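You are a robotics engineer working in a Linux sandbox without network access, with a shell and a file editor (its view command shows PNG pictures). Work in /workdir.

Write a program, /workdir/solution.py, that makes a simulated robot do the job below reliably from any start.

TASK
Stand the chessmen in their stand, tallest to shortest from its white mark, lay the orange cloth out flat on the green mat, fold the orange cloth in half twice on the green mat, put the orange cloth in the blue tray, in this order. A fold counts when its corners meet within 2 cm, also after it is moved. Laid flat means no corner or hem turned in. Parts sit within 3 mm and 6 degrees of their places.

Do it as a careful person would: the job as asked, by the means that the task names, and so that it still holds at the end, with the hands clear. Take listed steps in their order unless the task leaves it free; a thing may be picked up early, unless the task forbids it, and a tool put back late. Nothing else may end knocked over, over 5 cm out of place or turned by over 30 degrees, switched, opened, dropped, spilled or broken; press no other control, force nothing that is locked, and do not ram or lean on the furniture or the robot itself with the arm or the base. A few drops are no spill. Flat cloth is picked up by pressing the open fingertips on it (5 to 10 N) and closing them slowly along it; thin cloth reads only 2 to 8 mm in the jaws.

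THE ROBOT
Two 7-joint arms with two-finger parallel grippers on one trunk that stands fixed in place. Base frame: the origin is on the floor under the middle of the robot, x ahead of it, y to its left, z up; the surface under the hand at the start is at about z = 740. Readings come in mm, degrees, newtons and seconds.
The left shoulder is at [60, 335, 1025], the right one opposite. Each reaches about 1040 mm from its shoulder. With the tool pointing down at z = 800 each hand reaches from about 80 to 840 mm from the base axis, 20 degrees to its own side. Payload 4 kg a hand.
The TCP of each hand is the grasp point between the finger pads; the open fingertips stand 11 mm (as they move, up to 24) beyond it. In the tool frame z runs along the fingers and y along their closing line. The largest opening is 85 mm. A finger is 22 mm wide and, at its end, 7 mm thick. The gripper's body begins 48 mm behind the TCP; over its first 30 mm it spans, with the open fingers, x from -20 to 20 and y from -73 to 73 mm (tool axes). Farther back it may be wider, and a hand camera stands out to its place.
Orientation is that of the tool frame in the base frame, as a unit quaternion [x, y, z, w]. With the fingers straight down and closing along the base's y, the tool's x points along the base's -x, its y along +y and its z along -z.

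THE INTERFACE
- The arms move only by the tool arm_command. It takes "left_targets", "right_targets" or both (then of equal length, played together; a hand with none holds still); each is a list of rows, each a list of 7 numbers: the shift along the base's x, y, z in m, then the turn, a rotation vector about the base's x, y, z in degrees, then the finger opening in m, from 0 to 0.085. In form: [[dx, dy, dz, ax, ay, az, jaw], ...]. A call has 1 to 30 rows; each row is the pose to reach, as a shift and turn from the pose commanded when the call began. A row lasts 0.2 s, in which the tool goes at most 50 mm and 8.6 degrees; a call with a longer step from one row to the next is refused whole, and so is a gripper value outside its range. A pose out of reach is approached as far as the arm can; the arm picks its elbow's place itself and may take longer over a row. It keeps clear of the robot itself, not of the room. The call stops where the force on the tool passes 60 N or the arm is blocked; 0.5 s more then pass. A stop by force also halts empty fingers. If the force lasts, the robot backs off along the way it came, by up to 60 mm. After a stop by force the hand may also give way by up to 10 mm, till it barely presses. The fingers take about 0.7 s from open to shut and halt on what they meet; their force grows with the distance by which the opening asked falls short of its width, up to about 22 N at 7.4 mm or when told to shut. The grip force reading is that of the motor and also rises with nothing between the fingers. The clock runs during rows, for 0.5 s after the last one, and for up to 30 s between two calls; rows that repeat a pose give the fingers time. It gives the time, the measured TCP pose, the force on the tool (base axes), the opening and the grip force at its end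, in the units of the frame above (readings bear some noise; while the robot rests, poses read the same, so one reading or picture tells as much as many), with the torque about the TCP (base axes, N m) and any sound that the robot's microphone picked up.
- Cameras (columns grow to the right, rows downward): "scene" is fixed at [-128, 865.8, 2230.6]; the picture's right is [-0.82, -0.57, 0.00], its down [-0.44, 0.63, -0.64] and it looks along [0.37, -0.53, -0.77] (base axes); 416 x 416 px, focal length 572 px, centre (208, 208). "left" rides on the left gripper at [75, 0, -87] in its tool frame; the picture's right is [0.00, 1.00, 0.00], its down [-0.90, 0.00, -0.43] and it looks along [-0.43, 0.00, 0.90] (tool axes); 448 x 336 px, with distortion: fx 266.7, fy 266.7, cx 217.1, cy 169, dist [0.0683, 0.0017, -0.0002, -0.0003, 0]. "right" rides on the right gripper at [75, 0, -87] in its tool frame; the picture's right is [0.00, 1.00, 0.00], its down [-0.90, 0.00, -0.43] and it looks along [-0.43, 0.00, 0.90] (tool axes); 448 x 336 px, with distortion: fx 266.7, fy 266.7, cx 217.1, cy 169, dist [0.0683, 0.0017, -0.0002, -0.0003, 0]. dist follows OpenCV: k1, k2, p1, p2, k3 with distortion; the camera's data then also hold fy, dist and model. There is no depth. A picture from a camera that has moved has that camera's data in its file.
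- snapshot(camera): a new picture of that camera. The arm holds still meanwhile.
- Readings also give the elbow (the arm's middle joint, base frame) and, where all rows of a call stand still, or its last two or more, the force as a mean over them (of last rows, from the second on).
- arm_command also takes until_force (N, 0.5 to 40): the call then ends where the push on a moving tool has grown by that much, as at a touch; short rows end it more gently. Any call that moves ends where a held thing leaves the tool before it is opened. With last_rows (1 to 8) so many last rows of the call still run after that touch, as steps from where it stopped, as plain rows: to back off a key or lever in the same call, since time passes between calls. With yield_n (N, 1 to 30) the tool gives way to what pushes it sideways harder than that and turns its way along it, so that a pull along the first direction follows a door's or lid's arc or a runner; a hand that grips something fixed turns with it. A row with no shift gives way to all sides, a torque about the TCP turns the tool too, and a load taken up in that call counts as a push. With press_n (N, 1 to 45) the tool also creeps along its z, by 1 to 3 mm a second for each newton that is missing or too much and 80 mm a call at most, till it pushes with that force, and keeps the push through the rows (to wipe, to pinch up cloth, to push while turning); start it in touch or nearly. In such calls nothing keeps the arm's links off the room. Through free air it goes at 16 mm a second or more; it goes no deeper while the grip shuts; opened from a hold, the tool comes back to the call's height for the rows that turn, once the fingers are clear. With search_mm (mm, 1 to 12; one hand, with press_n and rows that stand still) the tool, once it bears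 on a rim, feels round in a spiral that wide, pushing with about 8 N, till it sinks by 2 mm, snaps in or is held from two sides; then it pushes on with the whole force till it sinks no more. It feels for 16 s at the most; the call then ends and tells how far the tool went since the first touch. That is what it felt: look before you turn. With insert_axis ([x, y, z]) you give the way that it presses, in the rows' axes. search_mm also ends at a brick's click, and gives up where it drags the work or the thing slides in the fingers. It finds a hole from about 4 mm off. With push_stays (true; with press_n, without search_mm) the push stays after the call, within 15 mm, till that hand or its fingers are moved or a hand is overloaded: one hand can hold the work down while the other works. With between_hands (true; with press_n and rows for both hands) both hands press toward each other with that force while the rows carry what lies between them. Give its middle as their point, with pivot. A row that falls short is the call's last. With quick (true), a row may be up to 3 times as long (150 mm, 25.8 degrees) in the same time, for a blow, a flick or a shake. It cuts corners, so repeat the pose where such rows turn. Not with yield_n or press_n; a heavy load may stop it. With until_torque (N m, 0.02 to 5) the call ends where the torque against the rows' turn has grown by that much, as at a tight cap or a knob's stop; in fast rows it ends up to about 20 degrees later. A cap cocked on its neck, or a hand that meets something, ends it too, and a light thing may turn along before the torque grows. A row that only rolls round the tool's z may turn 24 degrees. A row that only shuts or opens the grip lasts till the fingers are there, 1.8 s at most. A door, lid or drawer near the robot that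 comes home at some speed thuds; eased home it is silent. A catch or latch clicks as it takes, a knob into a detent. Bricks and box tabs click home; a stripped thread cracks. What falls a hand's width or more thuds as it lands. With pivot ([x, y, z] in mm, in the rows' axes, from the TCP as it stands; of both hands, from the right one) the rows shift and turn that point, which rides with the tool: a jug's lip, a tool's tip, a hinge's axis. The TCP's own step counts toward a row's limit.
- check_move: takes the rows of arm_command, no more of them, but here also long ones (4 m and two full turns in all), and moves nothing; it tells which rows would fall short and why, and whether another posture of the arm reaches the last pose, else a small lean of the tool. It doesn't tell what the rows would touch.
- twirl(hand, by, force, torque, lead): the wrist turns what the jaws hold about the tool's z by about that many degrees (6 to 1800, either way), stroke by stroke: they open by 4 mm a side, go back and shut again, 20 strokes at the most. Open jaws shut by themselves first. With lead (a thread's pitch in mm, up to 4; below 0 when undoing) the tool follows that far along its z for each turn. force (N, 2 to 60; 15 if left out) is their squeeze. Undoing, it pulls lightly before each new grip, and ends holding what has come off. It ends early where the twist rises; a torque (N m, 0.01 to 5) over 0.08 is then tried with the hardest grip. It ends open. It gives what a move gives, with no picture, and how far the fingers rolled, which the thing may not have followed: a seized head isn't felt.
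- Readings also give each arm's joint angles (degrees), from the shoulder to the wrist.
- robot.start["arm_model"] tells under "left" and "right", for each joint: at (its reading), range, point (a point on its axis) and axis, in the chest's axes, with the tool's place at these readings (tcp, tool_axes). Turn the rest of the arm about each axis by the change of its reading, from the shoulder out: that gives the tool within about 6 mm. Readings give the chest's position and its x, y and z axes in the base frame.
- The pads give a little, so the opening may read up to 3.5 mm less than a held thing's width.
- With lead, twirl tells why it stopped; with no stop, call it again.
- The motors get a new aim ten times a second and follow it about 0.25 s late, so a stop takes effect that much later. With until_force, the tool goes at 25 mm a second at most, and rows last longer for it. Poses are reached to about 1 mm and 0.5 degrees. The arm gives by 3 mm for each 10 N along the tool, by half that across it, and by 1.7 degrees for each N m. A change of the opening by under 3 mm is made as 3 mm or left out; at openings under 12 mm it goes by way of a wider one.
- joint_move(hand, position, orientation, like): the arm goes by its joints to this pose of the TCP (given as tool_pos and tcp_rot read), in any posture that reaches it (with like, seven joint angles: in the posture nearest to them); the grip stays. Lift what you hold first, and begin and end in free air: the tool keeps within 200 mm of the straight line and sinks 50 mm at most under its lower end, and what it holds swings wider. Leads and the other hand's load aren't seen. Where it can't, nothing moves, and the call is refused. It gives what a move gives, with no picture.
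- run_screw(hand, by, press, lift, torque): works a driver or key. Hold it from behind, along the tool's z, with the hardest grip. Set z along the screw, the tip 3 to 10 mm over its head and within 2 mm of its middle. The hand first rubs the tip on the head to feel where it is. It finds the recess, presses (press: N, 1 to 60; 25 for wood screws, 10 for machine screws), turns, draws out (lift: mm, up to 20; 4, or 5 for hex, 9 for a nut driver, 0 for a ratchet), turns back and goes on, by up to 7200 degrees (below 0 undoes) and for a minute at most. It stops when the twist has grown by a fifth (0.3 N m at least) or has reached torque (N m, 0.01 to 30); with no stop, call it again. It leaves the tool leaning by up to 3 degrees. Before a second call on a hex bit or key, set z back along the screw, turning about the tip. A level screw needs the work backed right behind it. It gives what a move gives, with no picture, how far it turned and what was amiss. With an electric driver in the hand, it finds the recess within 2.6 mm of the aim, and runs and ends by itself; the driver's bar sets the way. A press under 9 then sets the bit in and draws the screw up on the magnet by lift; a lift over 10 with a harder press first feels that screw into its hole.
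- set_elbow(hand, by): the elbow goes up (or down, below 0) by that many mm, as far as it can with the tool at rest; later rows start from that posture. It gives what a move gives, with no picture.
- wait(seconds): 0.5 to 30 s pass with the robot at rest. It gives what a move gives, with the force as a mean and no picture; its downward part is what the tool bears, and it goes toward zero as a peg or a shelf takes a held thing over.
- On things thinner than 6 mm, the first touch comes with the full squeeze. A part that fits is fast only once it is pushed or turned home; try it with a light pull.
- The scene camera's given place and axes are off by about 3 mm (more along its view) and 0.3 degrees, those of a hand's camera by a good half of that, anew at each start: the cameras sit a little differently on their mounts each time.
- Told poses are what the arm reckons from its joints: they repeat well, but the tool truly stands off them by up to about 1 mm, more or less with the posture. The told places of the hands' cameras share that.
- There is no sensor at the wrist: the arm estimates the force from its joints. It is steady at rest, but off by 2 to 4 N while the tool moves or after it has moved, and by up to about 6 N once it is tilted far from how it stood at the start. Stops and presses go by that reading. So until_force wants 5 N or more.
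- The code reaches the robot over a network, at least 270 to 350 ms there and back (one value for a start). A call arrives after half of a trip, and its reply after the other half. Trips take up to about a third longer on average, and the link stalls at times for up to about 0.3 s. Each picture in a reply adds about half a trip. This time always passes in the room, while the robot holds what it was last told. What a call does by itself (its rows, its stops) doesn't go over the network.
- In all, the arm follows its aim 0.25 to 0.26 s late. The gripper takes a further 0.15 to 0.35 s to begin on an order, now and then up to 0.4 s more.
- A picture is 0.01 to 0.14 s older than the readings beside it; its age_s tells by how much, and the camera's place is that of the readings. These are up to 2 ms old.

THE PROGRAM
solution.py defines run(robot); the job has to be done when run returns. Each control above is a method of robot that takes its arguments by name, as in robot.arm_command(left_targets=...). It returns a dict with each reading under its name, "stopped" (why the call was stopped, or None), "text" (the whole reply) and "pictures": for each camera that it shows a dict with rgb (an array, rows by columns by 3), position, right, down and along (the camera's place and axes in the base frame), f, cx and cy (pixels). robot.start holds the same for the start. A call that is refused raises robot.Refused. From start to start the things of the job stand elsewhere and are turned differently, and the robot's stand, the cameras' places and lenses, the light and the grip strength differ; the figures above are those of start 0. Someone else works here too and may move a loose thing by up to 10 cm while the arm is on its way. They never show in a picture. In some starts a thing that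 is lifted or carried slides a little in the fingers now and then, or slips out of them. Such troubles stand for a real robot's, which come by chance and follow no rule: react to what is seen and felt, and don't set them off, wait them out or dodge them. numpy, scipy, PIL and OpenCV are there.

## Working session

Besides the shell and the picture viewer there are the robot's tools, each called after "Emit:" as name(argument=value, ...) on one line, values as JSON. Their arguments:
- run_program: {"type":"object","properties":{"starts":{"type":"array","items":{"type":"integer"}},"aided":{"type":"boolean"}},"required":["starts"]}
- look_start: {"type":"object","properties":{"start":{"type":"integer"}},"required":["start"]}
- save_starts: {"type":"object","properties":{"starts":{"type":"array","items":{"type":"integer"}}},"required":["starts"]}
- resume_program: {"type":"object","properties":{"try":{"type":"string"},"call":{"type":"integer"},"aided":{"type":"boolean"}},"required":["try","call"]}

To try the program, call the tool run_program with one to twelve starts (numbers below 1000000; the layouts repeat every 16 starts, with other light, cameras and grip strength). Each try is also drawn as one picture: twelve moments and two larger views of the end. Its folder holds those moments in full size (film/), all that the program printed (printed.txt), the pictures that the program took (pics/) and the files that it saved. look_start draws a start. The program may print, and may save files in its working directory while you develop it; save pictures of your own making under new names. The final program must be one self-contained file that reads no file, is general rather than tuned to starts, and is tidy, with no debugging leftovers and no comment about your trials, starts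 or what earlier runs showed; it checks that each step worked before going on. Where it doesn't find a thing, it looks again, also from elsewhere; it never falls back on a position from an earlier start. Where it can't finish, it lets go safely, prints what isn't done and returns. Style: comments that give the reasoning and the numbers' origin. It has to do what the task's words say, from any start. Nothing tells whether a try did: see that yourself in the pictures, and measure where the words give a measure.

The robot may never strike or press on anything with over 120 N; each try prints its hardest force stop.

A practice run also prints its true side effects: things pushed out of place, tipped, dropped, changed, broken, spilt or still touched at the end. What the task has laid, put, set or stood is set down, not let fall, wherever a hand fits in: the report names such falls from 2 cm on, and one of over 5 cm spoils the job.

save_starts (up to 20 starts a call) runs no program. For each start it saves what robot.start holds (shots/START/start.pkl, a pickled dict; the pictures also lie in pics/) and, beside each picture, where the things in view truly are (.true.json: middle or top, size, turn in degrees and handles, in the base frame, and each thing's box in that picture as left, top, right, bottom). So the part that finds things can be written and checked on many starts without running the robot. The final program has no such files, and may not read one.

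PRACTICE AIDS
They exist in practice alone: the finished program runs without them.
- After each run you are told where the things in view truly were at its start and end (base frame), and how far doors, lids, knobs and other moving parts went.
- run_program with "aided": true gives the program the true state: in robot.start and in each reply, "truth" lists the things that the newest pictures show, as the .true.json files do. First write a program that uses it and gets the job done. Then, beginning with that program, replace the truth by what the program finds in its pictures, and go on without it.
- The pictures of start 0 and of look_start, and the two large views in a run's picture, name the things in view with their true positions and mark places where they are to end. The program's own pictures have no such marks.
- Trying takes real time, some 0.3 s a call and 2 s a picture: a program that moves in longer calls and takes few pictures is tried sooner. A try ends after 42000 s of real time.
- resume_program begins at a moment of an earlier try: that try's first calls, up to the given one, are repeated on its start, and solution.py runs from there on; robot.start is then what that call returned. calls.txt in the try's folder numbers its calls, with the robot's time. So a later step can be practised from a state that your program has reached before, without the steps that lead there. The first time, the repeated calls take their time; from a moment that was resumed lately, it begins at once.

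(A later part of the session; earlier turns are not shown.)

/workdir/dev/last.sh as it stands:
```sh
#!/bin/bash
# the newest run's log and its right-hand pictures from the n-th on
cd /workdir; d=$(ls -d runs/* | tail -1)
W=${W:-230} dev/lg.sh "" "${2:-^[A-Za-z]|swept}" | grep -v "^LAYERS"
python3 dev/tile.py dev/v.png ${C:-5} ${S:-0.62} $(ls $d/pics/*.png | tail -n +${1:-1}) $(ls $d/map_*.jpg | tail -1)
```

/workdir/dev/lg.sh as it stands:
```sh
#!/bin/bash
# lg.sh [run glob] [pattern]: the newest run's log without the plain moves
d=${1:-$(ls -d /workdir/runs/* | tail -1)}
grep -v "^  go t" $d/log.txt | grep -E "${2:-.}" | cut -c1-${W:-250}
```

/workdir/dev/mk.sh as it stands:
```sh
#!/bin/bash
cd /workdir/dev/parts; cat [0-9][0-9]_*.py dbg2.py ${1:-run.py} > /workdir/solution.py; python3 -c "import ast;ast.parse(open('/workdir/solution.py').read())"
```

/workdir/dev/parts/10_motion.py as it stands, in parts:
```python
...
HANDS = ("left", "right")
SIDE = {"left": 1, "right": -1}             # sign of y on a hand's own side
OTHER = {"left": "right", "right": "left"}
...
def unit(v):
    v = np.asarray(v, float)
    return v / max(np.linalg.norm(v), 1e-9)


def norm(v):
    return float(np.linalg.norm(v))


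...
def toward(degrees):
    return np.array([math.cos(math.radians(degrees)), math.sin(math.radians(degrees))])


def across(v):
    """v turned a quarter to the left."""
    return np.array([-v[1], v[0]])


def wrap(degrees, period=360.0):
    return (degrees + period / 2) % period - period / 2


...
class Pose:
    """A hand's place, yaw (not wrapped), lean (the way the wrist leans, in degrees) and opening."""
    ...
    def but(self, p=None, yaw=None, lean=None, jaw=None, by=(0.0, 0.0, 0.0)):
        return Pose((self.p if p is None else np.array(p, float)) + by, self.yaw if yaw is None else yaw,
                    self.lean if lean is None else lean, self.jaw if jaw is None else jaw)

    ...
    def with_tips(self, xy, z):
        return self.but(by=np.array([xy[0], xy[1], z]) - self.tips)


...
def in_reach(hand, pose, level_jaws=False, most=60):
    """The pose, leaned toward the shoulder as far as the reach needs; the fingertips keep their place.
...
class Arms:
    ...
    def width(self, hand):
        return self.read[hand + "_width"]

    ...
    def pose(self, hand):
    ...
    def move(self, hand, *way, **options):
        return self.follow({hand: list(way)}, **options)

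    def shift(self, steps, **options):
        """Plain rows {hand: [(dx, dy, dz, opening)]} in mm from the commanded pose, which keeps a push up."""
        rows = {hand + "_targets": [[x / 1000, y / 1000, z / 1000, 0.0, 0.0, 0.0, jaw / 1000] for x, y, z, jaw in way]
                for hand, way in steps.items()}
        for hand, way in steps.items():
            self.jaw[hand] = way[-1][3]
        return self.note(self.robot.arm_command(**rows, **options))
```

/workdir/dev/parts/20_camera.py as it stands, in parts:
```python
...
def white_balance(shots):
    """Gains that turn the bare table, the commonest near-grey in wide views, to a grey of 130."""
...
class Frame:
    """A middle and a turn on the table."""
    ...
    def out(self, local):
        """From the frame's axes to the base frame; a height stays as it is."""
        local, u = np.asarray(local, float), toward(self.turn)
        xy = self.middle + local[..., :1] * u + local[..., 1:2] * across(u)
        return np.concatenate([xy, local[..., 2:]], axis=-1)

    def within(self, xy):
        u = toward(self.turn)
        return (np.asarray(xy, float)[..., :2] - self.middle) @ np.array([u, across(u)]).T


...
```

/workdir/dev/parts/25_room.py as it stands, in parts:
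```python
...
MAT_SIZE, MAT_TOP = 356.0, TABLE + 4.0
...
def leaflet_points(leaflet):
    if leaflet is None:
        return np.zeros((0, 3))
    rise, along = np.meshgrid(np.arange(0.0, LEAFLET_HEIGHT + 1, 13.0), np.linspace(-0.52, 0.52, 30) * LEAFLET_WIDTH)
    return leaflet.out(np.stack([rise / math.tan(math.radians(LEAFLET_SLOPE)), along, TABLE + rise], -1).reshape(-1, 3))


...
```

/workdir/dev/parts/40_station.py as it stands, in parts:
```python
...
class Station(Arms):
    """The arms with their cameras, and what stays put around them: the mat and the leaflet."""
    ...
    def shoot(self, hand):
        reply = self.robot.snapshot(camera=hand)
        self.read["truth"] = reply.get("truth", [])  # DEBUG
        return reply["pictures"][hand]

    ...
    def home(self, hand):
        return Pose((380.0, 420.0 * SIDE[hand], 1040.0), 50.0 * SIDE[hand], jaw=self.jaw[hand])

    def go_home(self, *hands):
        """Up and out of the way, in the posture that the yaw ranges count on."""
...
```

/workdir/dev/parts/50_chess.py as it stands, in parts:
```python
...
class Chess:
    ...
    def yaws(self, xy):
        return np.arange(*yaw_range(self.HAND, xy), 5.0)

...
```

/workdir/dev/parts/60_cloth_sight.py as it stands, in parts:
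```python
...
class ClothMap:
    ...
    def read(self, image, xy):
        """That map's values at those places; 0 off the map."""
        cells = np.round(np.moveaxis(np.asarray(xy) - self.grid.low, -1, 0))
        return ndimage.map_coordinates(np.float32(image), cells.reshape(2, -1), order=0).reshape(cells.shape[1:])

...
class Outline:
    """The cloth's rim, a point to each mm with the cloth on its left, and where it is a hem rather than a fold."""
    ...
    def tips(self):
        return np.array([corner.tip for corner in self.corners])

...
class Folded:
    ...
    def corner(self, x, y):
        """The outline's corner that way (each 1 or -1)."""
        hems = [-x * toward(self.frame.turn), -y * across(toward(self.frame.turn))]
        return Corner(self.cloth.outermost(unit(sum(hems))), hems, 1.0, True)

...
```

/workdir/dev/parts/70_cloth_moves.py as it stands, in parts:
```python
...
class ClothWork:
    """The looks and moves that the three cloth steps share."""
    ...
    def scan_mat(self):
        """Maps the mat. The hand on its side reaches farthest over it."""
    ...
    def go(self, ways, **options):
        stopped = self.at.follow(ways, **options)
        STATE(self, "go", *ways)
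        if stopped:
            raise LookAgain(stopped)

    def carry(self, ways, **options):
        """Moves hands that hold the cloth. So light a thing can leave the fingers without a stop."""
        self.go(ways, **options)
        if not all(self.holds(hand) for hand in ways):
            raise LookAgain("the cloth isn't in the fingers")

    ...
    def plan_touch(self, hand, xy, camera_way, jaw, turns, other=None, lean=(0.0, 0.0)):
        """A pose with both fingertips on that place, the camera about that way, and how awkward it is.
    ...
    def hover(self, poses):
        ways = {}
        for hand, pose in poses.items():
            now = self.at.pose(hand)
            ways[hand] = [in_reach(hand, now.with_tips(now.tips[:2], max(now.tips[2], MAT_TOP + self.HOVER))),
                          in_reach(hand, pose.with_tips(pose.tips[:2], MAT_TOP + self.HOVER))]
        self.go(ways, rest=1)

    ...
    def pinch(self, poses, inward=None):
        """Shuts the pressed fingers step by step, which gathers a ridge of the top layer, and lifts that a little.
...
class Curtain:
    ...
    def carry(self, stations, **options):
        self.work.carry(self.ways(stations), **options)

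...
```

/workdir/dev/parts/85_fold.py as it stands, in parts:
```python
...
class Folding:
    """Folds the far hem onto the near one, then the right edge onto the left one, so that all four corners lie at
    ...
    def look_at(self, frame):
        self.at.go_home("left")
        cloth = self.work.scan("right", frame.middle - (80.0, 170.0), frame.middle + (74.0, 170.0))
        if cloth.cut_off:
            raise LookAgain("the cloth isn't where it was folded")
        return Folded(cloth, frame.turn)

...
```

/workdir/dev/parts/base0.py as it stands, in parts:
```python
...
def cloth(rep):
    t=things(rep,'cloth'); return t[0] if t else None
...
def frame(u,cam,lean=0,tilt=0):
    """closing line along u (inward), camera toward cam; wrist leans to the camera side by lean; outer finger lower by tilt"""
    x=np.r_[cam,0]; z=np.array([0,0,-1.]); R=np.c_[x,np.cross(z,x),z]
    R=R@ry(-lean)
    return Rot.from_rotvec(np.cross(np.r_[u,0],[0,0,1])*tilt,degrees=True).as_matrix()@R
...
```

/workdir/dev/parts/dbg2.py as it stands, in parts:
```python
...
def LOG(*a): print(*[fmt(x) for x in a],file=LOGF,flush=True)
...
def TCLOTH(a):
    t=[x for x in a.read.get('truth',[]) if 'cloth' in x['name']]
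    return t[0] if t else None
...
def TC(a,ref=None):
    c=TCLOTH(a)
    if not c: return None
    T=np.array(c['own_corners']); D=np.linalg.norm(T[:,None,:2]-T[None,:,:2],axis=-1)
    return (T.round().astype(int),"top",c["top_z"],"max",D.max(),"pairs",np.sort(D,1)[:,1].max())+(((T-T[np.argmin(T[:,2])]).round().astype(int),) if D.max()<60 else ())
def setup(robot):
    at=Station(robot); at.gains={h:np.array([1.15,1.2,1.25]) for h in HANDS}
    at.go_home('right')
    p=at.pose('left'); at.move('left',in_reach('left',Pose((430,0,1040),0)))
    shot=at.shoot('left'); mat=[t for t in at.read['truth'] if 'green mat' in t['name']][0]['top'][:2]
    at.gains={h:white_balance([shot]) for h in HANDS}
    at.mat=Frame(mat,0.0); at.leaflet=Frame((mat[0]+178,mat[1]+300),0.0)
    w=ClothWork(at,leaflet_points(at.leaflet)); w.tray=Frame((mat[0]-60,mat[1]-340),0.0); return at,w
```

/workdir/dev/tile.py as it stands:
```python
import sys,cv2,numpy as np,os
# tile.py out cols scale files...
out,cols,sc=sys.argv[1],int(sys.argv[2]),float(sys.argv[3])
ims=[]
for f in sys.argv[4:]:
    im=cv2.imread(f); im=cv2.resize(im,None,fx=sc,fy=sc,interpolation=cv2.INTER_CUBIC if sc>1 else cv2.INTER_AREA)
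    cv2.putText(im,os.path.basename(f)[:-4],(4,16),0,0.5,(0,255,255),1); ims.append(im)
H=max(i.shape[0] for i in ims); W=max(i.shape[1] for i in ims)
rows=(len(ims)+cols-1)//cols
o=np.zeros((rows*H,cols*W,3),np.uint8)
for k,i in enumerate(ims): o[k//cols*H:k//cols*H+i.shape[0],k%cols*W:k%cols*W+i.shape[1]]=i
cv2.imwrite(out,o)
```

View /workdir/dev/v.png

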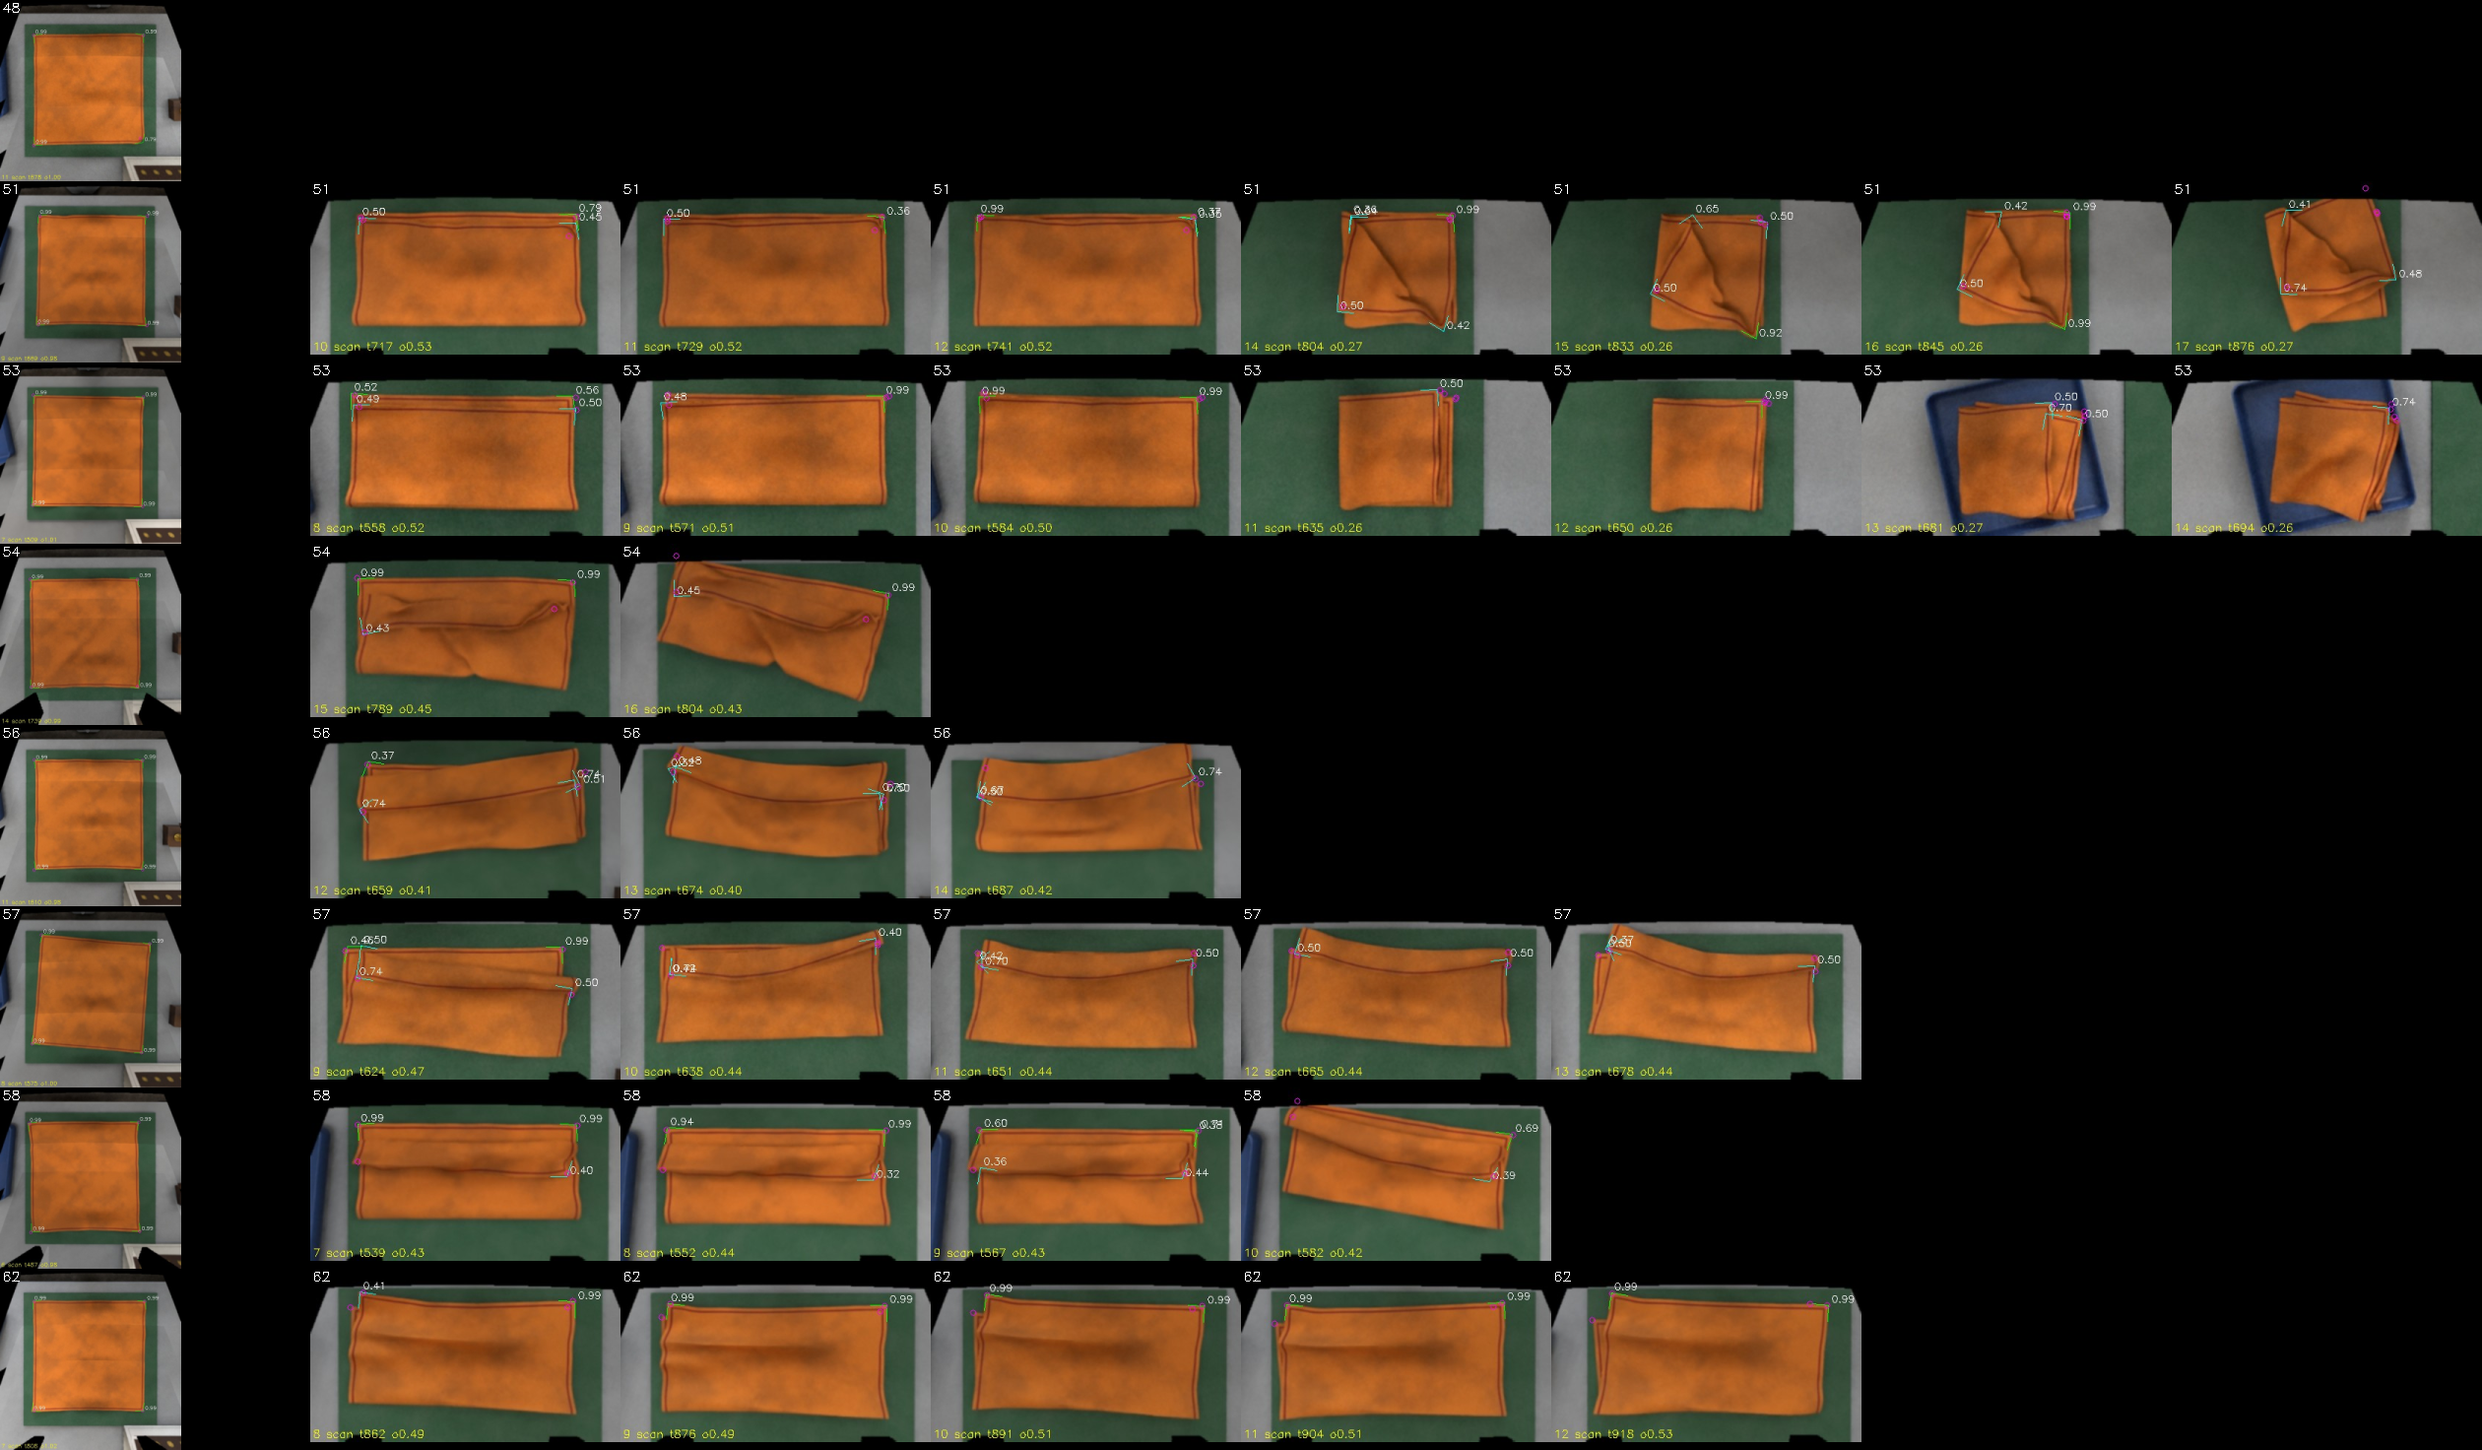

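```bash
cd /workdir; for p in 48:678 51:669 53:509 54:739 56:610 57:575 58:487 62:808; do s=${p%:*}; t=${p#*:}; echo -n "$s: "; awk -v t=$t '$2>t-1 && $2<t+1.0 && $4=="snapshot"{printf "%s(%s) ",$1,$2}' runs/059_start$s/calls.txt; echo; done; grep -E "LET GO" runs/059_start5[1346-8]/log.txt runs/059_start62/log.txt | cut -c1-190; python3 - <<'E'
import json,glob
d=json.load(open(glob.glob('/workdir/shots/*/*.true.json')[0])) if glob.glob('/workdir/shots/*/*.true.json') else None
f=glob.glob('/workdir/shots/**/*scene*.true.json',recursive=True)[0]
d=json.load(open(f))
d=d if isinstance(d,list) else d.get('things',d)
for t in d:
    if 'cloth' in t['name']: print(t)
E
```

```text
48: 320(678.2) 
51: 352(669.4) 
53: 256(509.0) 
54: 355(739.2) 
56: 291(610.0) 
57: 285(575.4) 
58: 250(487.8) 
62: 401(808.5) 
runs/059_start51/log.txt:LET GO 44.90 44.90 [[[314 -67 752] [310 -70 752] [309 222 745] [327 219 764]] top 764.00 max 292.00 pairs 18.25]
runs/059_start51/log.txt:LET GO 45.10 45.10 [[[312 212 760] [430 73 767] [307 221 745] [315 213 757]] top 783.00 max 192.44 pairs 181.18]
runs/059_start51/log.txt:LET GO 45.10 44.90 [[[316 229 755] [405 82 768] [307 222 745] [313 223 753]] top 782.00 max 171.84 pairs 168.36]
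runs/059_start51/log.txt:LET GO 45.10 44.40 [[[268 203 746] [401 96 774] [299 217 745] [301 218 752]] top 778.00 max 170.70 pairs 157.75]
runs/059_start53/log.txt:LET GO 44.50 45.10 [[[355 -142 745] [358 157 745] [376 157 756] [372 -137 759]] top 763.00 max 299.74 pairs 18.00]
runs/059_start53/log.txt:LET GO 45.10 45.10 [[[348 135 757] [357 157 745] [359 156 749] [353 141 754]] top 771.00 max 23.77 pairs 7.81 [[-9 -22 12] [0 0 0] [2 -1 4] [-4 -16 9]]]
runs/059_start54/log.txt:LET GO 44.90 44.50 [[[532 -183 749] [499 79 782] [467 100 747] [461 -192 746]] top 782.00 max 292.06 pairs 71.57]
runs/059_start56/log.txt:LET GO 45.20 45.60 [[[375 176 745] [365 -119 745] [429 -124 748] [394 165 747]] top 764.00 max 304.82 pairs 64.20]
runs/059_start57/log.txt:LET GO 45.20 45.20 [[[423 222 752] [365 210 745] [367 -85 746] [403 -64 751]] top 764.00 max 312.07 pairs 59.23]
runs/059_start58/log.txt:LET GO 45.10 45.10 [[[512 -243 747] [525 42 750] [463 54 745] [462 -243 750]] top 766.00 max 301.01 pairs 63.15]
runs/059_start62/log.txt:LET GO 45.10 44.80 [[[408 -140 745] [408 154 745] [399 160 747] [399 -125 761]] top 764.00 max 300.13 pairs 17.49]
{'name': 'orange cloth', 'centre': [663.0, -273.0, 756.0], 'corners': [[555.0, -284.0, 752.0], [775.0, -365.0, 741.0], [747.0, -177.0, 741.0], [601.0, -186.0, 765.0]], 'top_z': 808.0, 'own_corners': [[614.0, -178.0, 756.0], [564.0, -277.0, 741.0], [772.0, -310.0, 741.0], [747.0, -177.0, 741.0]], 'lies_open': 0.38, 'box': [209, 171, 263, 202]}
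```

```bash
cd /workdir; python3 - <<'E'
import json,glob
f=sorted(glob.glob('/workdir/shots/**/*scene*.true.json',recursive=True))[0]
d=json.load(open(f))
d=d if isinstance(d,list) else d.get('things',d)
for t in d:
    if 'brass' not in t['name'] and 'cloth' not in t['name']: print(str(t)[:300])
E
grep -n "def obstacles" -A12 dev/parts/50_chess.py; cat dev/parts/25_room.py
```

```text
{'name': 'walnut display stand', 'centre': [554.0, 265.0, 750.0], 'size': [260.0, 52.0, 20.0], 'yaw': -87.0, 'tilt': 0, 'foot_top_z': [740.0, 760.0], 'box': [100, 263, 167, 339]}
{'name': 'green mat', 'top': [512.0, -80.0, 744.0], 'size': [356.0, 356.0], 'yaw': 90.0}
{'name': 'blue tray', 'top': [482.0, -406.0, 744.0], 'size': [188.0, 188.0], 'yaw': 93.0}
{'name': 'blue tray', 'centre': [482.0, -406.0, 752.0], 'size': [200.0, 200.0, 25.0], 'yaw': -87.0, 'tilt': 0, 'foot_top_z': [740.0, 765.0], 'box': [234, 145, 308, 204]}
{'name': 'chessmen leaflet', 'centre': [786.0, 220.0, 873.0], 'size': [420.0, 193.0, 265.0], 'yaw': -90.0, 'tilt': 0, 'foot_top_z': [740.0, 1005.0], 'box': [2, 150, 152, 318]}
30:    def obstacles(self, slot=None):
31-        top = np.moveaxis(np.mgrid[-130:131:10, -26:27:13, STAND_TOP:STAND_TOP + 1], 0, -1).reshape(-1, 3)
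32-        return np.concatenate([leaflet_points(self.at.leaflet), self.stand.out(top),
33-                               *[man.rings.reshape(-1, 3) for man in self.others(slot)]])
34-
35-    def ground(self, xy):
36-        on_stand = (np.abs(self.stand.within(xy)) < np.array(STAND_SIZE) / 2).all(axis=-1)
37-        return np.where(on_stand, STAND_TOP, self.at.ground(xy))
38-
39-    def find_stand(self, turn):
40-        pictures = self.at.survey(self.HAND, turn)
41-        stand = find_stand(pictures, self.stand)
42-        if stand is None:


# ---- What else is on the table

MAT_SIZE, MAT_TOP = 356.0, TABLE + 4.0
LEAFLET_WIDTH, LEAFLET_HEIGHT, LEAFLET_SLOPE = 420.0, 265.0, 70.0


def paper(rgb):
    r, g, b = np.moveaxis(rgb, -1, 0)
    return ramp((r - b) / (r + 12), 0.025, 0.055) * ramp(b, 100, 120)       # cream: warmer than the table


def find_flat(pictures, colour, z, size):
    """The frame of a square thing of that colour and size, its first axis within 45 degrees of x; or None."""
    grid = Grid(*WORK_AREA, 6.0)
    rough, match = find_rectangle(grid.mean(pictures, colour, z), grid, (size, size), np.arange(-45.0, 45.0, 3.0))
    if match < 0.45:
        return None
    ways = np.repeat([toward(angle) for angle in (0, 90, 180, 270)], 20, axis=0)
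    edges = ways * size / 2 + ways[:, ::-1] * np.tile(np.linspace(-0.42, 0.42, 20), 4)[:, None] * size
    sides = np.array([np.column_stack([edges + ways * gap, np.full(len(edges), z)]) for gap in (-3.0, 3.0)])
    shares = [colour(picture.soft) for picture in pictures]

    def contrast(values):
        read = [p.sample(Frame(values[:2], values[2]).out(sides), share, p.free) for p, share in zip(pictures, shares)]
        return sum(((share[0] - share[1]) * free.min(axis=0)).sum() for share, free in read)

    found, _ = climb(contrast, (*rough.middle, rough.turn), (4.0, 4.0, 1.6))
    return Frame(found[:2], found[2])


def largest(mask):
    labels, count = ndimage.label(mask)
    return labels == 1 + np.argmax(np.bincount(labels.ravel(), minlength=2)[1:])


def find_leaflet(pictures):
    """The middle of the leaflet's foot, with the first axis pointing away from the robot; or None.
    The foot is a line as long as the leaflet is wide, with paper behind it and none in front."""
    grid = Grid(*WORK_AREA, 4.0)
    sheet, best = grid.mean(pictures, paper, TABLE), (None, 0.15)
    offsets = np.moveaxis(np.mgrid[-56:57, -56:57], 0, -1) * grid.step
    for turn in range(-30, 31, 2):
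        ahead, along = np.moveaxis(Frame((0, 0), turn).within(offsets), -1, 0)
        behind, before = [(np.abs(ahead - middle) <= half) & (np.abs(along) < LEAFLET_WIDTH / 2)
                          for middle, half in ((10, 5), (-22, 25))]
        match = cv2.filter2D(sheet, -1, np.float32(behind / behind.sum() - before / before.sum()),
                             borderType=cv2.BORDER_CONSTANT)
        cell = np.unravel_index(np.argmax(match), match.shape)
        if match[cell] > best[1]:
            best = (Frame(grid.place(cell), turn), match[cell])
    return best[0]


def leaflet_points(leaflet):
    if leaflet is None:
        return np.zeros((0, 3))
    rise, along = np.meshgrid(np.arange(0.0, LEAFLET_HEIGHT + 1, 13.0), np.linspace(-0.52, 0.52, 30) * LEAFLET_WIDTH)
    return leaflet.out(np.stack([rise / math.tan(math.radians(LEAFLET_SLOPE)), along, TABLE + rise], -1).reshape(-1, 3))


def clearance(pose, points):
    """The least gap between the hand and those points; below 0 where it would meet them."""
    if not len(points):
        return math.inf
    x, y, z = ((points - pose.p) @ pose.axes).T
    back, half = tip_length(pose.jaw) - z, pose.jaw / 2
    # Half widths of the fingers, their links, the gripper's body and the wrist, going back from the fingertips.
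    steps = (0.0, 25.0, 45.0, 60.0, 100.0, 130.0)
    gripper = np.array([np.abs(x) - np.interp(back, steps, (11, 11, 20, 20, 38, 50)),
                        np.abs(y) - np.interp(back, steps, (half + 8, half + 14, half + 32, half + 45, 73, 50)), -back])
    camera = np.array([np.abs(x - 60.0) - 40.0, np.abs(y) - 35.0, np.abs(z + 100.0) - 30.0])
    return min(float((np.linalg.norm(np.maximum(box, 0.0), axis=0) + np.minimum(box.max(axis=0), 0.0)).min())
               for box in (gripper, camera))
```

```bash
cd /workdir; python3 - <<'E'
s=open('dev/parts/dbg2.py').read()
i=s.index('def setup(robot):')
s=s[:i]+'''def setup(robot):
    at=Station(robot); at.gains={h:np.array([1.15,1.2,1.25]) for h in HANDS}
    at.shoot('scene'); T=at.read['truth']
    get=lambda n,k:[t for t in T if n in t['name'] and k in t]
    mat=get('green mat','top')[0]['top'][:2]
    at.mat=Frame(mat,0.0); at.leaflet=Frame((mat[0]+178,mat[1]+300),0.0)
    pts=[leaflet_points(at.leaflet)]
    for t in get('stand','centre'):
        pts.append(Frame(t['centre'][:2],t['yaw']).out(np.moveaxis(np.mgrid[-130:131:10,-26:27:13,760:761],0,-1).reshape(-1,3)))
    for t in get('brass','centre'):
        pts.append(np.array([[t['centre'][0]+a,t['centre'][1]+b,z] for a in(-10,10) for b in(-10,10) for z in np.arange(760,2*t['centre'][2]-752,10)]))
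    w=ClothWork(at,np.concatenate([p for p in pts if len(p)]))
    tr=get('tray','centre'); w.tray=Frame(tr[0]['centre'][:2],wrap(tr[0]['yaw'],90.0)) if tr else Frame((mat[0]-60,mat[1]-340),0.0)
    LOG('setup',mat,w.tray.middle,w.tray.turn,len(w.fixed))
    at.go_home('left')
    at.move('right',in_reach('right',Pose((mat[0]-80,mat[1]-120,1040),0,jaw=at.jaw['right'])))
    at.gains={h:white_balance([at.shoot('right')]) for h in HANDS}
    return at,w
def TT(w,tag,hand=None):
    at=w.at; hand=hand or min(HANDS,key=lambda h:at.pose(h).p[2])
    at.shoot(hand); c=TCLOTH(at)
    if c is None: at.shoot('scene')
    LOG(tag,'c%d'%CALLS(at),at.width('left'),at.width('right'),TC(at))
def CALLS(at): return round(at.read['clock'])
'''
open('dev/parts/dbg2.py','w').write(s)
E
cat > dev/parts/e9.py <<'E'
def lay_along(w,hands,middle,way,drop,ends,yaws,leans,under=0.0):
    """ends: where the fingertips end. drop: hanging length."""
    ways={h:[in_reach(h,Pose((0,0,0),yaws[h],leans[h],0.0).with_tips(ends[h]-way*back,MAT_TOP+z)) for back,z in
             ((drop+50,drop+25),(drop+5,drop-10),(60,45),(25,12),(0,7))] for h in hands}
    up={h:[in_reach(h,w.at.pose(h).with_tips(w.at.pose(h).tips[:2],MAT_TOP+drop+25))] for h in hands}
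    w.carry(up,step=25.0,rest=1); TT(w,'UP')
    w.carry({h:ways[h][:1] for h in hands},step=20.0,rest=3)
    w.carry({h:ways[h][1:] for h in hands},step=20.0,rest=1); TT(w,'DOWN')
    w.at.shift({h:[(0,0,0,30.0)]*3+[(*way*-5,z,30.0) for z in (10,30,60,90)] for h in hands}); TT(w,'LET GO')
def fold1(w,flat,off=0.0):
    at=w.at; t=flat.tips
    way=unit(t[0]+t[3]-t[1]-t[2]); side=across(way)
    holds={'left':(t[0]+t[1])/2-side*22-way*off/2,'right':(t[2]+t[3])/2+side*22-way*off/2}
    poses={h:w.plan_touch(h,holds[h],side*SIDE[h],50.0,{0:0.0},at.home(OTHER[h]))[0] for h in HANDS}
    w.hover(poses); w.pinch(poses); TT(w,'PINCHED')
    span=norm(holds['left']-holds['right'])
    ends={h:at.mat.out((-10.0,SIDE[h]*span/2-7)) for h in HANDS}
    lay_along(w,HANDS,None,toward(0),125.0,ends,{h:90.0*round(poses[h].yaw/90) for h in HANDS},{h:(0,0) for h in HANDS})
    return Frame(at.mat.out((-62.0,-7.0)),0.0)
def run(robot):
    at,w=setup(robot); f=Folding(w)
    flat=Outline(w.scan_mat())
    half=f.look_at(fold1(w,flat))
E
bash dev/mk.sh e9.py; python3 dev/undef.py
```

```text
(no output)
```

Emit:
resume_program(try="059_start58", call=250, aided=true)

```text
start 58: the program ran to its end; ended at 561 s after 29 calls; force stops 0; side effects: none; picture: runs/060_start58/film.png
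truly, at the start (base frame, mm): walnut display stand middle [637.0, 287.0, 750.0], turned -81.0 degrees; brass king middle [475.0, 137.0, 780.0], turned -68.0 degrees; brass queen middle [476.0, 380.0, 775.0], turned 122.0 degrees; brass bishop middle [550.0, 230.0, 770.0], turned -24.0 degrees; brass rook middle [550.0, 143.0, 765.0], turned 138.0 degrees; brass pawn middle [481.0, 196.0, 761.0], turned 138.0 degrees; brass pawn middle [460.0, 331.0, 761.0], turned -12.0 degrees; orange cloth middle [835.0, -335.0, 758.0], its own corners [[755.0, -291.0, 749.0], [752.0, -386.0, 751.0], [935.0, -331.0, 741.0], [875.0, -206.0, 741.0]], 35% lying open; green mat top [612.0, -80.0, 744.0], turned 90.0 degrees; blue tray top [556.0, -390.0, 744.0], turned 85.0 degrees; blue tray middle [556.0, -390.0, 752.0], turned -95.0 degrees
truly, at the end (base frame, mm): walnut display stand middle [637.0, 288.0, 750.0], turned -82.0 degrees; brass king middle [622.0, 392.0, 792.0], turned -52.0 degrees; brass queen middle [628.0, 350.0, 787.0], turned 142.0 degrees; brass bishop middle [634.0, 309.0, 782.0], turned -4.0 degrees; brass rook middle [640.0, 267.0, 777.0], turned 157.0 degrees; brass pawn middle [646.0, 226.0, 773.0], turned 155.0 degrees; brass pawn middle [652.0, 184.0, 773.0], turned 4.0 degrees; orange cloth middle [542.0, -88.0, 746.0], its own corners [[476.0, -237.0, 747.0], [474.0, 61.0, 745.0], [473.0, 61.0, 747.0], [474.0, -235.0, 756.0]], 53% lying open; green mat top [612.0, -80.0, 744.0], turned 90.0 degrees; blue tray top [556.0, -390.0, 744.0], turned 85.0 degrees; blue tray middle [556.0, -390.0, 752.0], turned -95.0 degrees
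```

```bash
cd /workdir; dev/last.sh 1 "^[A-Za-z]"
```

```text
setup [612.00 -80.00] [556. -390.] -5.00 901
MAP 1 scan t500 open 0.98 [[[458 50] 0.99 F e1] [[460 -248] 0.99 F e3] [[753 55] 0.99 F e1] [[754 -239] 0.99 F e3]] | [[[756 -241 745] [753 54 752] [458 51 745] [461 -245 755]] 755.00 0.99]
PINCHED c520 2.40 2.40 [[[731 -244 745] [731 53 750] [482 52 745] [483 -244 753]] top 788.00 max 386.93 pairs 249.00]
UP c522 2.40 2.40 [[[616 -242 764] [624 52 767] [601 53 764] [598 -243 766]] top 912.00 max 296.14 pairs 23.02]
DOWN c530 2.40 2.40 [[[476 -237 747] [474 61 745] [473 61 747] [474 -235 756]] top 769.00 max 298.02 pairs 2.83]
LET GO c534 30.40 30.40 [[[476 -237 747] [474 61 745] [473 61 747] [474 -235 756]] top 756.00 max 298.02 pairs 2.83]
MAP 2 scan t560 open 0.49 [[[473 -239] 0.99 F e3] [[474 61] 0.99 F e0]] | [[[476 -237 747] [474 61 745] [473 61 747] [474 -235 756]] 756.00 0.53]
```

View /workdir/dev/v.png

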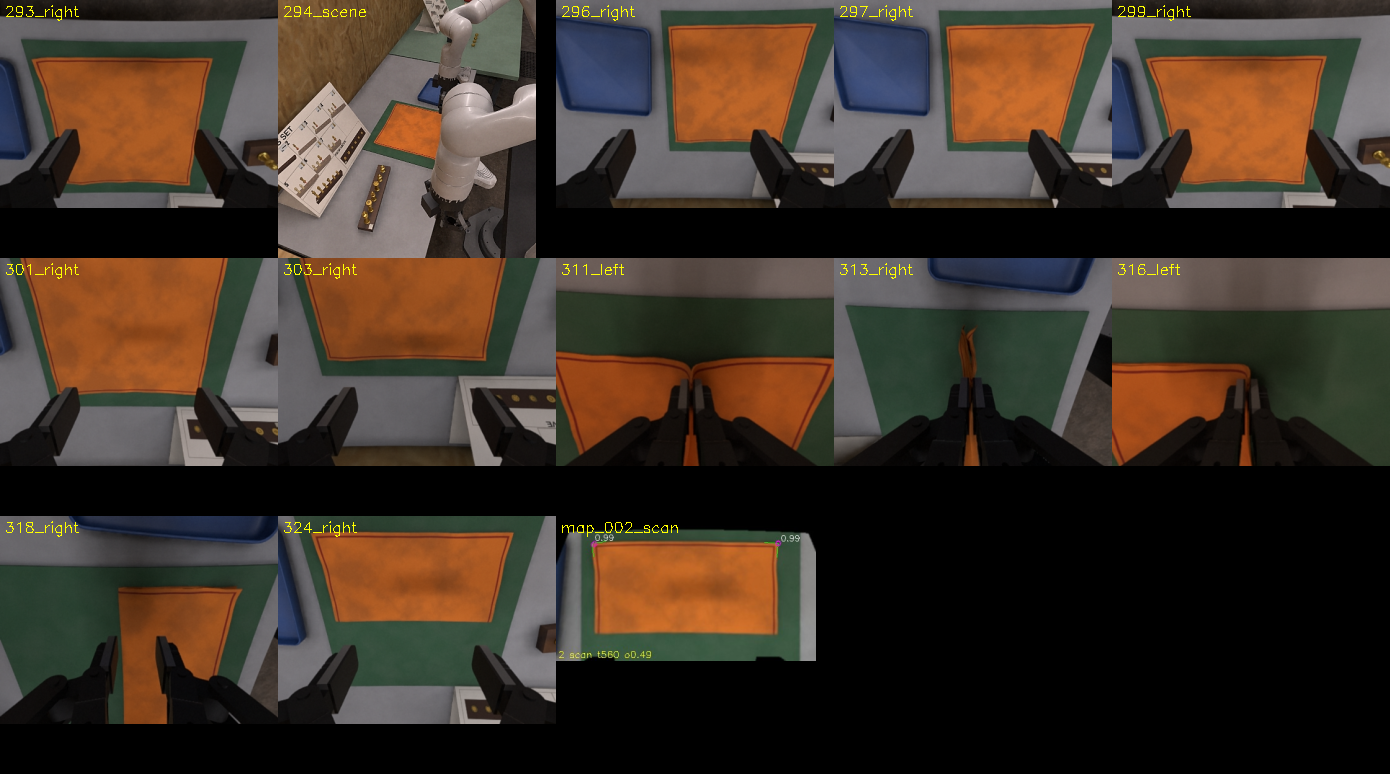

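```bash
cd /workdir; python3 - <<'E'
s=open('dev/parts/e9.py').read()
i=s.index('def run(robot):')
open('dev/parts/e9lib.py','w').write(s[:i]+'''
def fold2(w,half,hem_in=12.0,crease_in=8.0,leans=(12.0,0.0),jaw=50.0):
    at=w.at; u=toward(half.frame.turn); v=across(u)
    c=lambda x,y:half.corner(x,y).tip
    rel=half.frame.within(half.cloth.points); mid=rel[abs(rel[:,1])<25]
    y=[half.frame.within((c(x,1)+c(x,-1))/2)[1] for x in (-1,1)]
    holds={'left':half.frame.out((np.percentile(mid[:,0],0.3)+hem_in,y[0])),'right':half.frame.out((np.percentile(mid[:,0],99.7)-crease_in,y[1]))}
    poses={}
    for h,cam,lean in zip(HANDS,(-u,u),leans):
        poses[h],cost=w.plan_touch(h,holds[h],cam,jaw,{0:0.0},poses.get('left') or at.home('right'),cam*lean)
        LOG(h,holds[h],cost,poses[h].lean)
    at.go_home(*HANDS)
    w.go({h:[in_reach(h,p.but(by=(0.0,150.0*SIDE[h],170.0)))] for h,p in poses.items()})
    w.hover(poses); w.pinch(poses); TT(w,'PINCHED2')
    ends={h:holds[h]-v*(half.frame.within(holds[h])[1]+62) for h in HANDS}
    lay_along(w,HANDS,None,-v,125.0,ends,{h:poses[h].yaw for h in HANDS},{h:poses[h].lean for h in HANDS})
    w.go({h:[in_reach(h,at.pose(h).but(by=(0.0,120.0*SIDE[h],80.0)))] for h in HANDS})
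    return Frame(half.frame.middle,half.frame.turn)
''')
E
cat > dev/parts/e9r.py <<'E'
def run(robot):
    at,w=setup(robot); f=Folding(w)
    flat=Outline(w.scan_mat())
    half=f.look_at(fold1(w,flat))
    packet=f.look_at(fold2(w,half))
E
cat dev/parts/e9lib.py dev/parts/e9r.py > dev/parts/e9.py; bash dev/mk.sh e9.py; python3 dev/undef.py
```

```text
(no output)
```

Emit:
resume_program(try="059_start58", call=250, aided=true)

```text
start 58: the program crashed; ended at 618 s after 51 calls; force stops 0; side effects: none; picture: runs/061_start58/film.png
truly, at the start (base frame, mm): walnut display stand middle [637.0, 287.0, 750.0], turned -81.0 degrees; brass king middle [475.0, 137.0, 780.0], turned -68.0 degrees; brass queen middle [476.0, 380.0, 775.0], turned 122.0 degrees; brass bishop middle [550.0, 230.0, 770.0], turned -24.0 degrees; brass rook middle [550.0, 143.0, 765.0], turned 138.0 degrees; brass pawn middle [481.0, 196.0, 761.0], turned 138.0 degrees; brass pawn middle [460.0, 331.0, 761.0], turned -12.0 degrees; orange cloth middle [835.0, -335.0, 758.0], its own corners [[755.0, -291.0, 749.0], [752.0, -386.0, 751.0], [935.0, -331.0, 741.0], [875.0, -206.0, 741.0]], 35% lying open; green mat top [612.0, -80.0, 744.0], turned 90.0 degrees; blue tray top [556.0, -390.0, 744.0], turned 85.0 degrees; blue tray middle [556.0, -390.0, 752.0], turned -95.0 degrees
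truly, at the end (base frame, mm): walnut display stand middle [637.0, 288.0, 750.0], turned -82.0 degrees; brass king middle [622.0, 392.0, 792.0], turned -52.0 degrees; brass queen middle [628.0, 350.0, 787.0], turned 142.0 degrees; brass bishop middle [634.0, 309.0, 782.0], turned -4.0 degrees; brass rook middle [640.0, 267.0, 777.0], turned 157.0 degrees; brass pawn middle [646.0, 226.0, 773.0], turned 155.0 degrees; brass pawn middle [652.0, 184.0, 773.0], turned 4.0 degrees; orange cloth middle [575.0, -72.0, 757.0], its own corners [[572.0, -68.0, 745.0], [578.0, 27.0, 745.0], [472.0, -14.0, 745.0], [477.0, -29.0, 745.0]], 31% lying open; green mat top [612.0, -80.0, 744.0], turned 90.0 degrees; blue tray top [556.0, -390.0, 744.0], turned 85.0 degrees; blue tray middle [556.0, -390.0, 752.0], turned -95.0 degrees
Traceback (most recent call last):
  File "solution.py", line 2054, in run
    packet=f.look_at(fold2(w,half))
  File "solution.py", line 1788, in look_at
    raise LookAgain("the cloth isn't where it was folded")
<run_path>.LookAgain: the cloth isn't where it was folded
```

```bash
cd /workdir; dev/last.sh 12 "^[A-Za-z]|  (pinch|lifted)" | tail -n +8
```

```text
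LET GO c536 30.40 30.40 [[[475 -236 747] [474 61 745] [473 61 746] [473 -235 756]] top 756.00 max 297.01 pairs 2.24]
MAP 2 scan t562 open 0.49 [[[473 -239] 0.99 F e4] [[473 61] 0.99 F e0]] | [[[475 -236 747] [474 61 745] [473 61 746] [473 -235 756]] 756.00 0.53]
left [483. -89.] 1.20 [-12. 0.]
right [608. -87.2] 0.00 [0. 0.]
  pinch t588 l [482 -89 771] y-0 l12 F [3.5 0.7 7.9] w4.0 r [608 -86 770] y-180 l0 F [-1.8 0.4 6.7] w6.8
  lifted t590 l [480 -89 793] y-0 l12 F [0.3 -1.2 -1.4] w2.4 r [608 -86 794] y-180 l0 F [-1.3 -1.4 1.4] w1.9
PINCHED2 c590 2.40 1.90 [[[479 -224 748] [468 46 745] [469 37 747] [476 -212 757]] top 786.00 max 270.22 pairs 12.37]
UP c593 2.40 1.90 [[[545 -144 748] [537 -33 745] [471 -85 764] [477 -96 769]] top 912.00 max 111.29 pairs 84.02]
DOWN c600 3.10 1.90 [[[573 -68 745] [585 22 745] [473 -20 746] [477 -29 745]] top 802.00 max 119.62 pairs 90.80]
LET GO c603 30.40 30.00 [[[572 -68 745] [578 27 745] [472 -14 745] [477 -29 745]] top 795.00 max 115.49 pairs 95.19]
MAP 3 scan t618 open 0.32 [[[472 -15] 0.99 F e1] [[577 27] 0.99 F e1] [[548 -19] 0.33  e54] [[559 -19] 0.32  e49] [[661 -9] 0.26  e91]] | [[[572 -68 745] [578 27 745] [472 -14 745] [477 -29 745]] 795.00 0.31]
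```

View /workdir/dev/v.png

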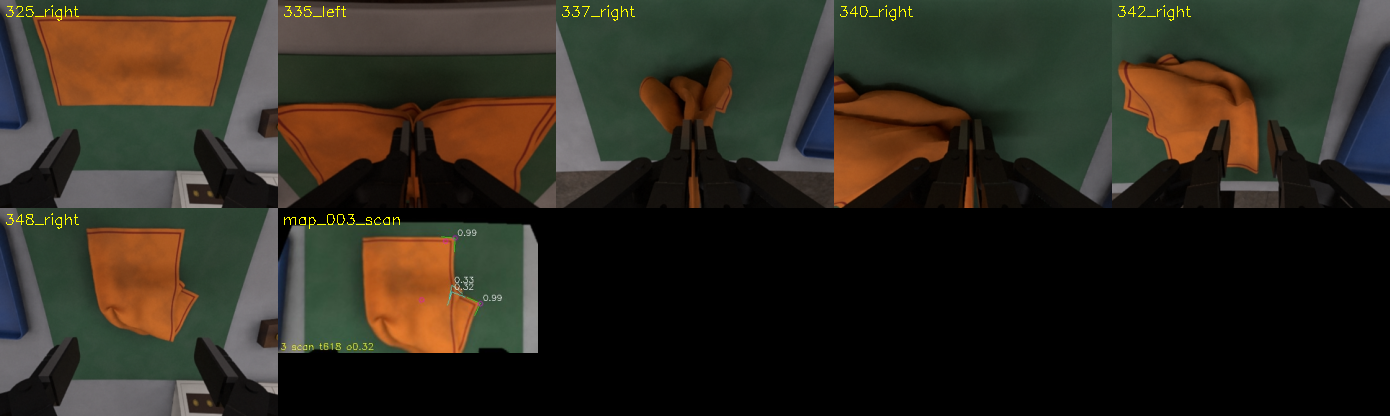

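```bash
cd /workdir; cat > dev/parts/e9r.py <<'E'
def run(robot):
    at,w=setup(robot); f=Folding(w)
    flat=Outline(w.scan_mat())
    half=f.look_at(fold1(w,flat,10.0))
    packet=f.look_at(fold2(w,half,hem_in=11.0,crease_in=4.0,leans=(25.0,0.0)))
E
cat dev/parts/e9lib.py dev/parts/e9r.py > dev/parts/e9.py; bash dev/mk.sh e9.py; python3 dev/undef.py
```

```text
(no output)
```

Emit:
resume_program(try="059_start58", call=250, aided=true)

```text
start 58: the program crashed; ended at 620 s after 51 calls; force stops 0; side effects: none; picture: runs/062_start58/film.png
truly, at the start (base frame, mm): walnut display stand middle [637.0, 287.0, 750.0], turned -81.0 degrees; brass king middle [475.0, 137.0, 780.0], turned -68.0 degrees; brass queen middle [476.0, 380.0, 775.0], turned 122.0 degrees; brass bishop middle [550.0, 230.0, 770.0], turned -24.0 degrees; brass rook middle [550.0, 143.0, 765.0], turned 138.0 degrees; brass pawn middle [481.0, 196.0, 761.0], turned 138.0 degrees; brass pawn middle [460.0, 331.0, 761.0], turned -12.0 degrees; orange cloth middle [835.0, -335.0, 758.0], its own corners [[755.0, -291.0, 749.0], [752.0, -386.0, 751.0], [935.0, -331.0, 741.0], [875.0, -206.0, 741.0]], 35% lying open; green mat top [612.0, -80.0, 744.0], turned 90.0 degrees; blue tray top [556.0, -390.0, 744.0], turned 85.0 degrees; blue tray middle [556.0, -390.0, 752.0], turned -95.0 degrees
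truly, at the end (base frame, mm): walnut display stand middle [637.0, 288.0, 750.0], turned -82.0 degrees; brass king middle [622.0, 392.0, 792.0], turned -52.0 degrees; brass queen middle [628.0, 350.0, 787.0], turned 142.0 degrees; brass bishop middle [634.0, 309.0, 782.0], turned -4.0 degrees; brass rook middle [640.0, 267.0, 777.0], turned 157.0 degrees; brass pawn middle [646.0, 226.0, 773.0], turned 155.0 degrees; brass pawn middle [652.0, 184.0, 773.0], turned 4.0 degrees; orange cloth middle [580.0, -75.0, 758.0], its own corners [[659.0, -51.0, 745.0], [589.0, 8.0, 745.0], [478.0, -16.0, 745.0], [491.0, -27.0, 745.0]], 31% lying open; green mat top [612.0, -80.0, 744.0], turned 90.0 degrees; blue tray top [556.0, -390.0, 744.0], turned 85.0 degrees; blue tray middle [556.0, -390.0, 752.0], turned -95.0 degrees
Traceback (most recent call last):
  File "solution.py", line 2054, in run
    packet=f.look_at(fold2(w,half,hem_in=11.0,crease_in=4.0,leans=(25.0,0.0)))
  File "solution.py", line 1788, in look_at
    raise LookAgain("the cloth isn't where it was folded")
<run_path>.LookAgain: the cloth isn't where it was folded
```

```bash
cd /workdir; dev/last.sh 12 "^[A-Za-z]|  (pinch|lifted)" | tail -n +8
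```

```text
LET GO c539 30.40 30.40 [[[474 -235 749] [510 59 745] [474 59 745] [473 -232 755]] top 765.00 max 296.20 pairs 36.00]
MAP 2 scan t564 open 0.48 [[[472 -235] 0.99 F e2] [[474 59] 0.99 F e0]] | [[[474 -235 749] [510 59 745] [474 59 745] [473 -232 755]] 765.00 0.53]
left [484.9 -88.5] 2.50 [-25. 0.2]
right [612. -87.] 0.00 [0. 0.]
  pinch t589 l [479 -87 770] y-0 l25 F [-1.4 2.2 8.4] w5.2 r [614 -88 770] y-181 l0 F [-1.1 -2.2 7.6] w8.8
  lifted t591 l [478 -88 794] y-1 l25 F [0.2 -0.3 -2.6] w2.4 r [612 -88 794] y-180 l0 F [-0.5 -1.3 1.9] w1.9
PINCHED2 c591 2.40 1.90 [[[485 -226 748] [514 49 745] [472 36 745] [480 -209 756]] top 791.00 max 276.52 pairs 43.97]
UP c594 2.40 1.90 [[[588 -134 765] [564 -14 745] [473 -89 768] [477 -101 773]] top 915.00 max 123.49 pairs 117.92]
DOWN c601 2.90 2.40 [[[659 -51 745] [589 6 745] [480 -17 745] [491 -27 745]] top 818.00 max 182.20 pairs 90.27]
LET GO c605 29.50 30.40 [[[659 -51 745] [589 8 745] [478 -16 745] [491 -27 745]] top 813.00 max 184.35 pairs 91.55]
MAP 3 scan t619 open 0.30 [[[478 -16] 0.99 F e0] [[589 11] 0.58 F e3] [[608 -26] 0.27  e39]] | [[[659 -51 745] [589 8 745] [478 -16 745] [491 -27 745]] 813.00 0.31]
```

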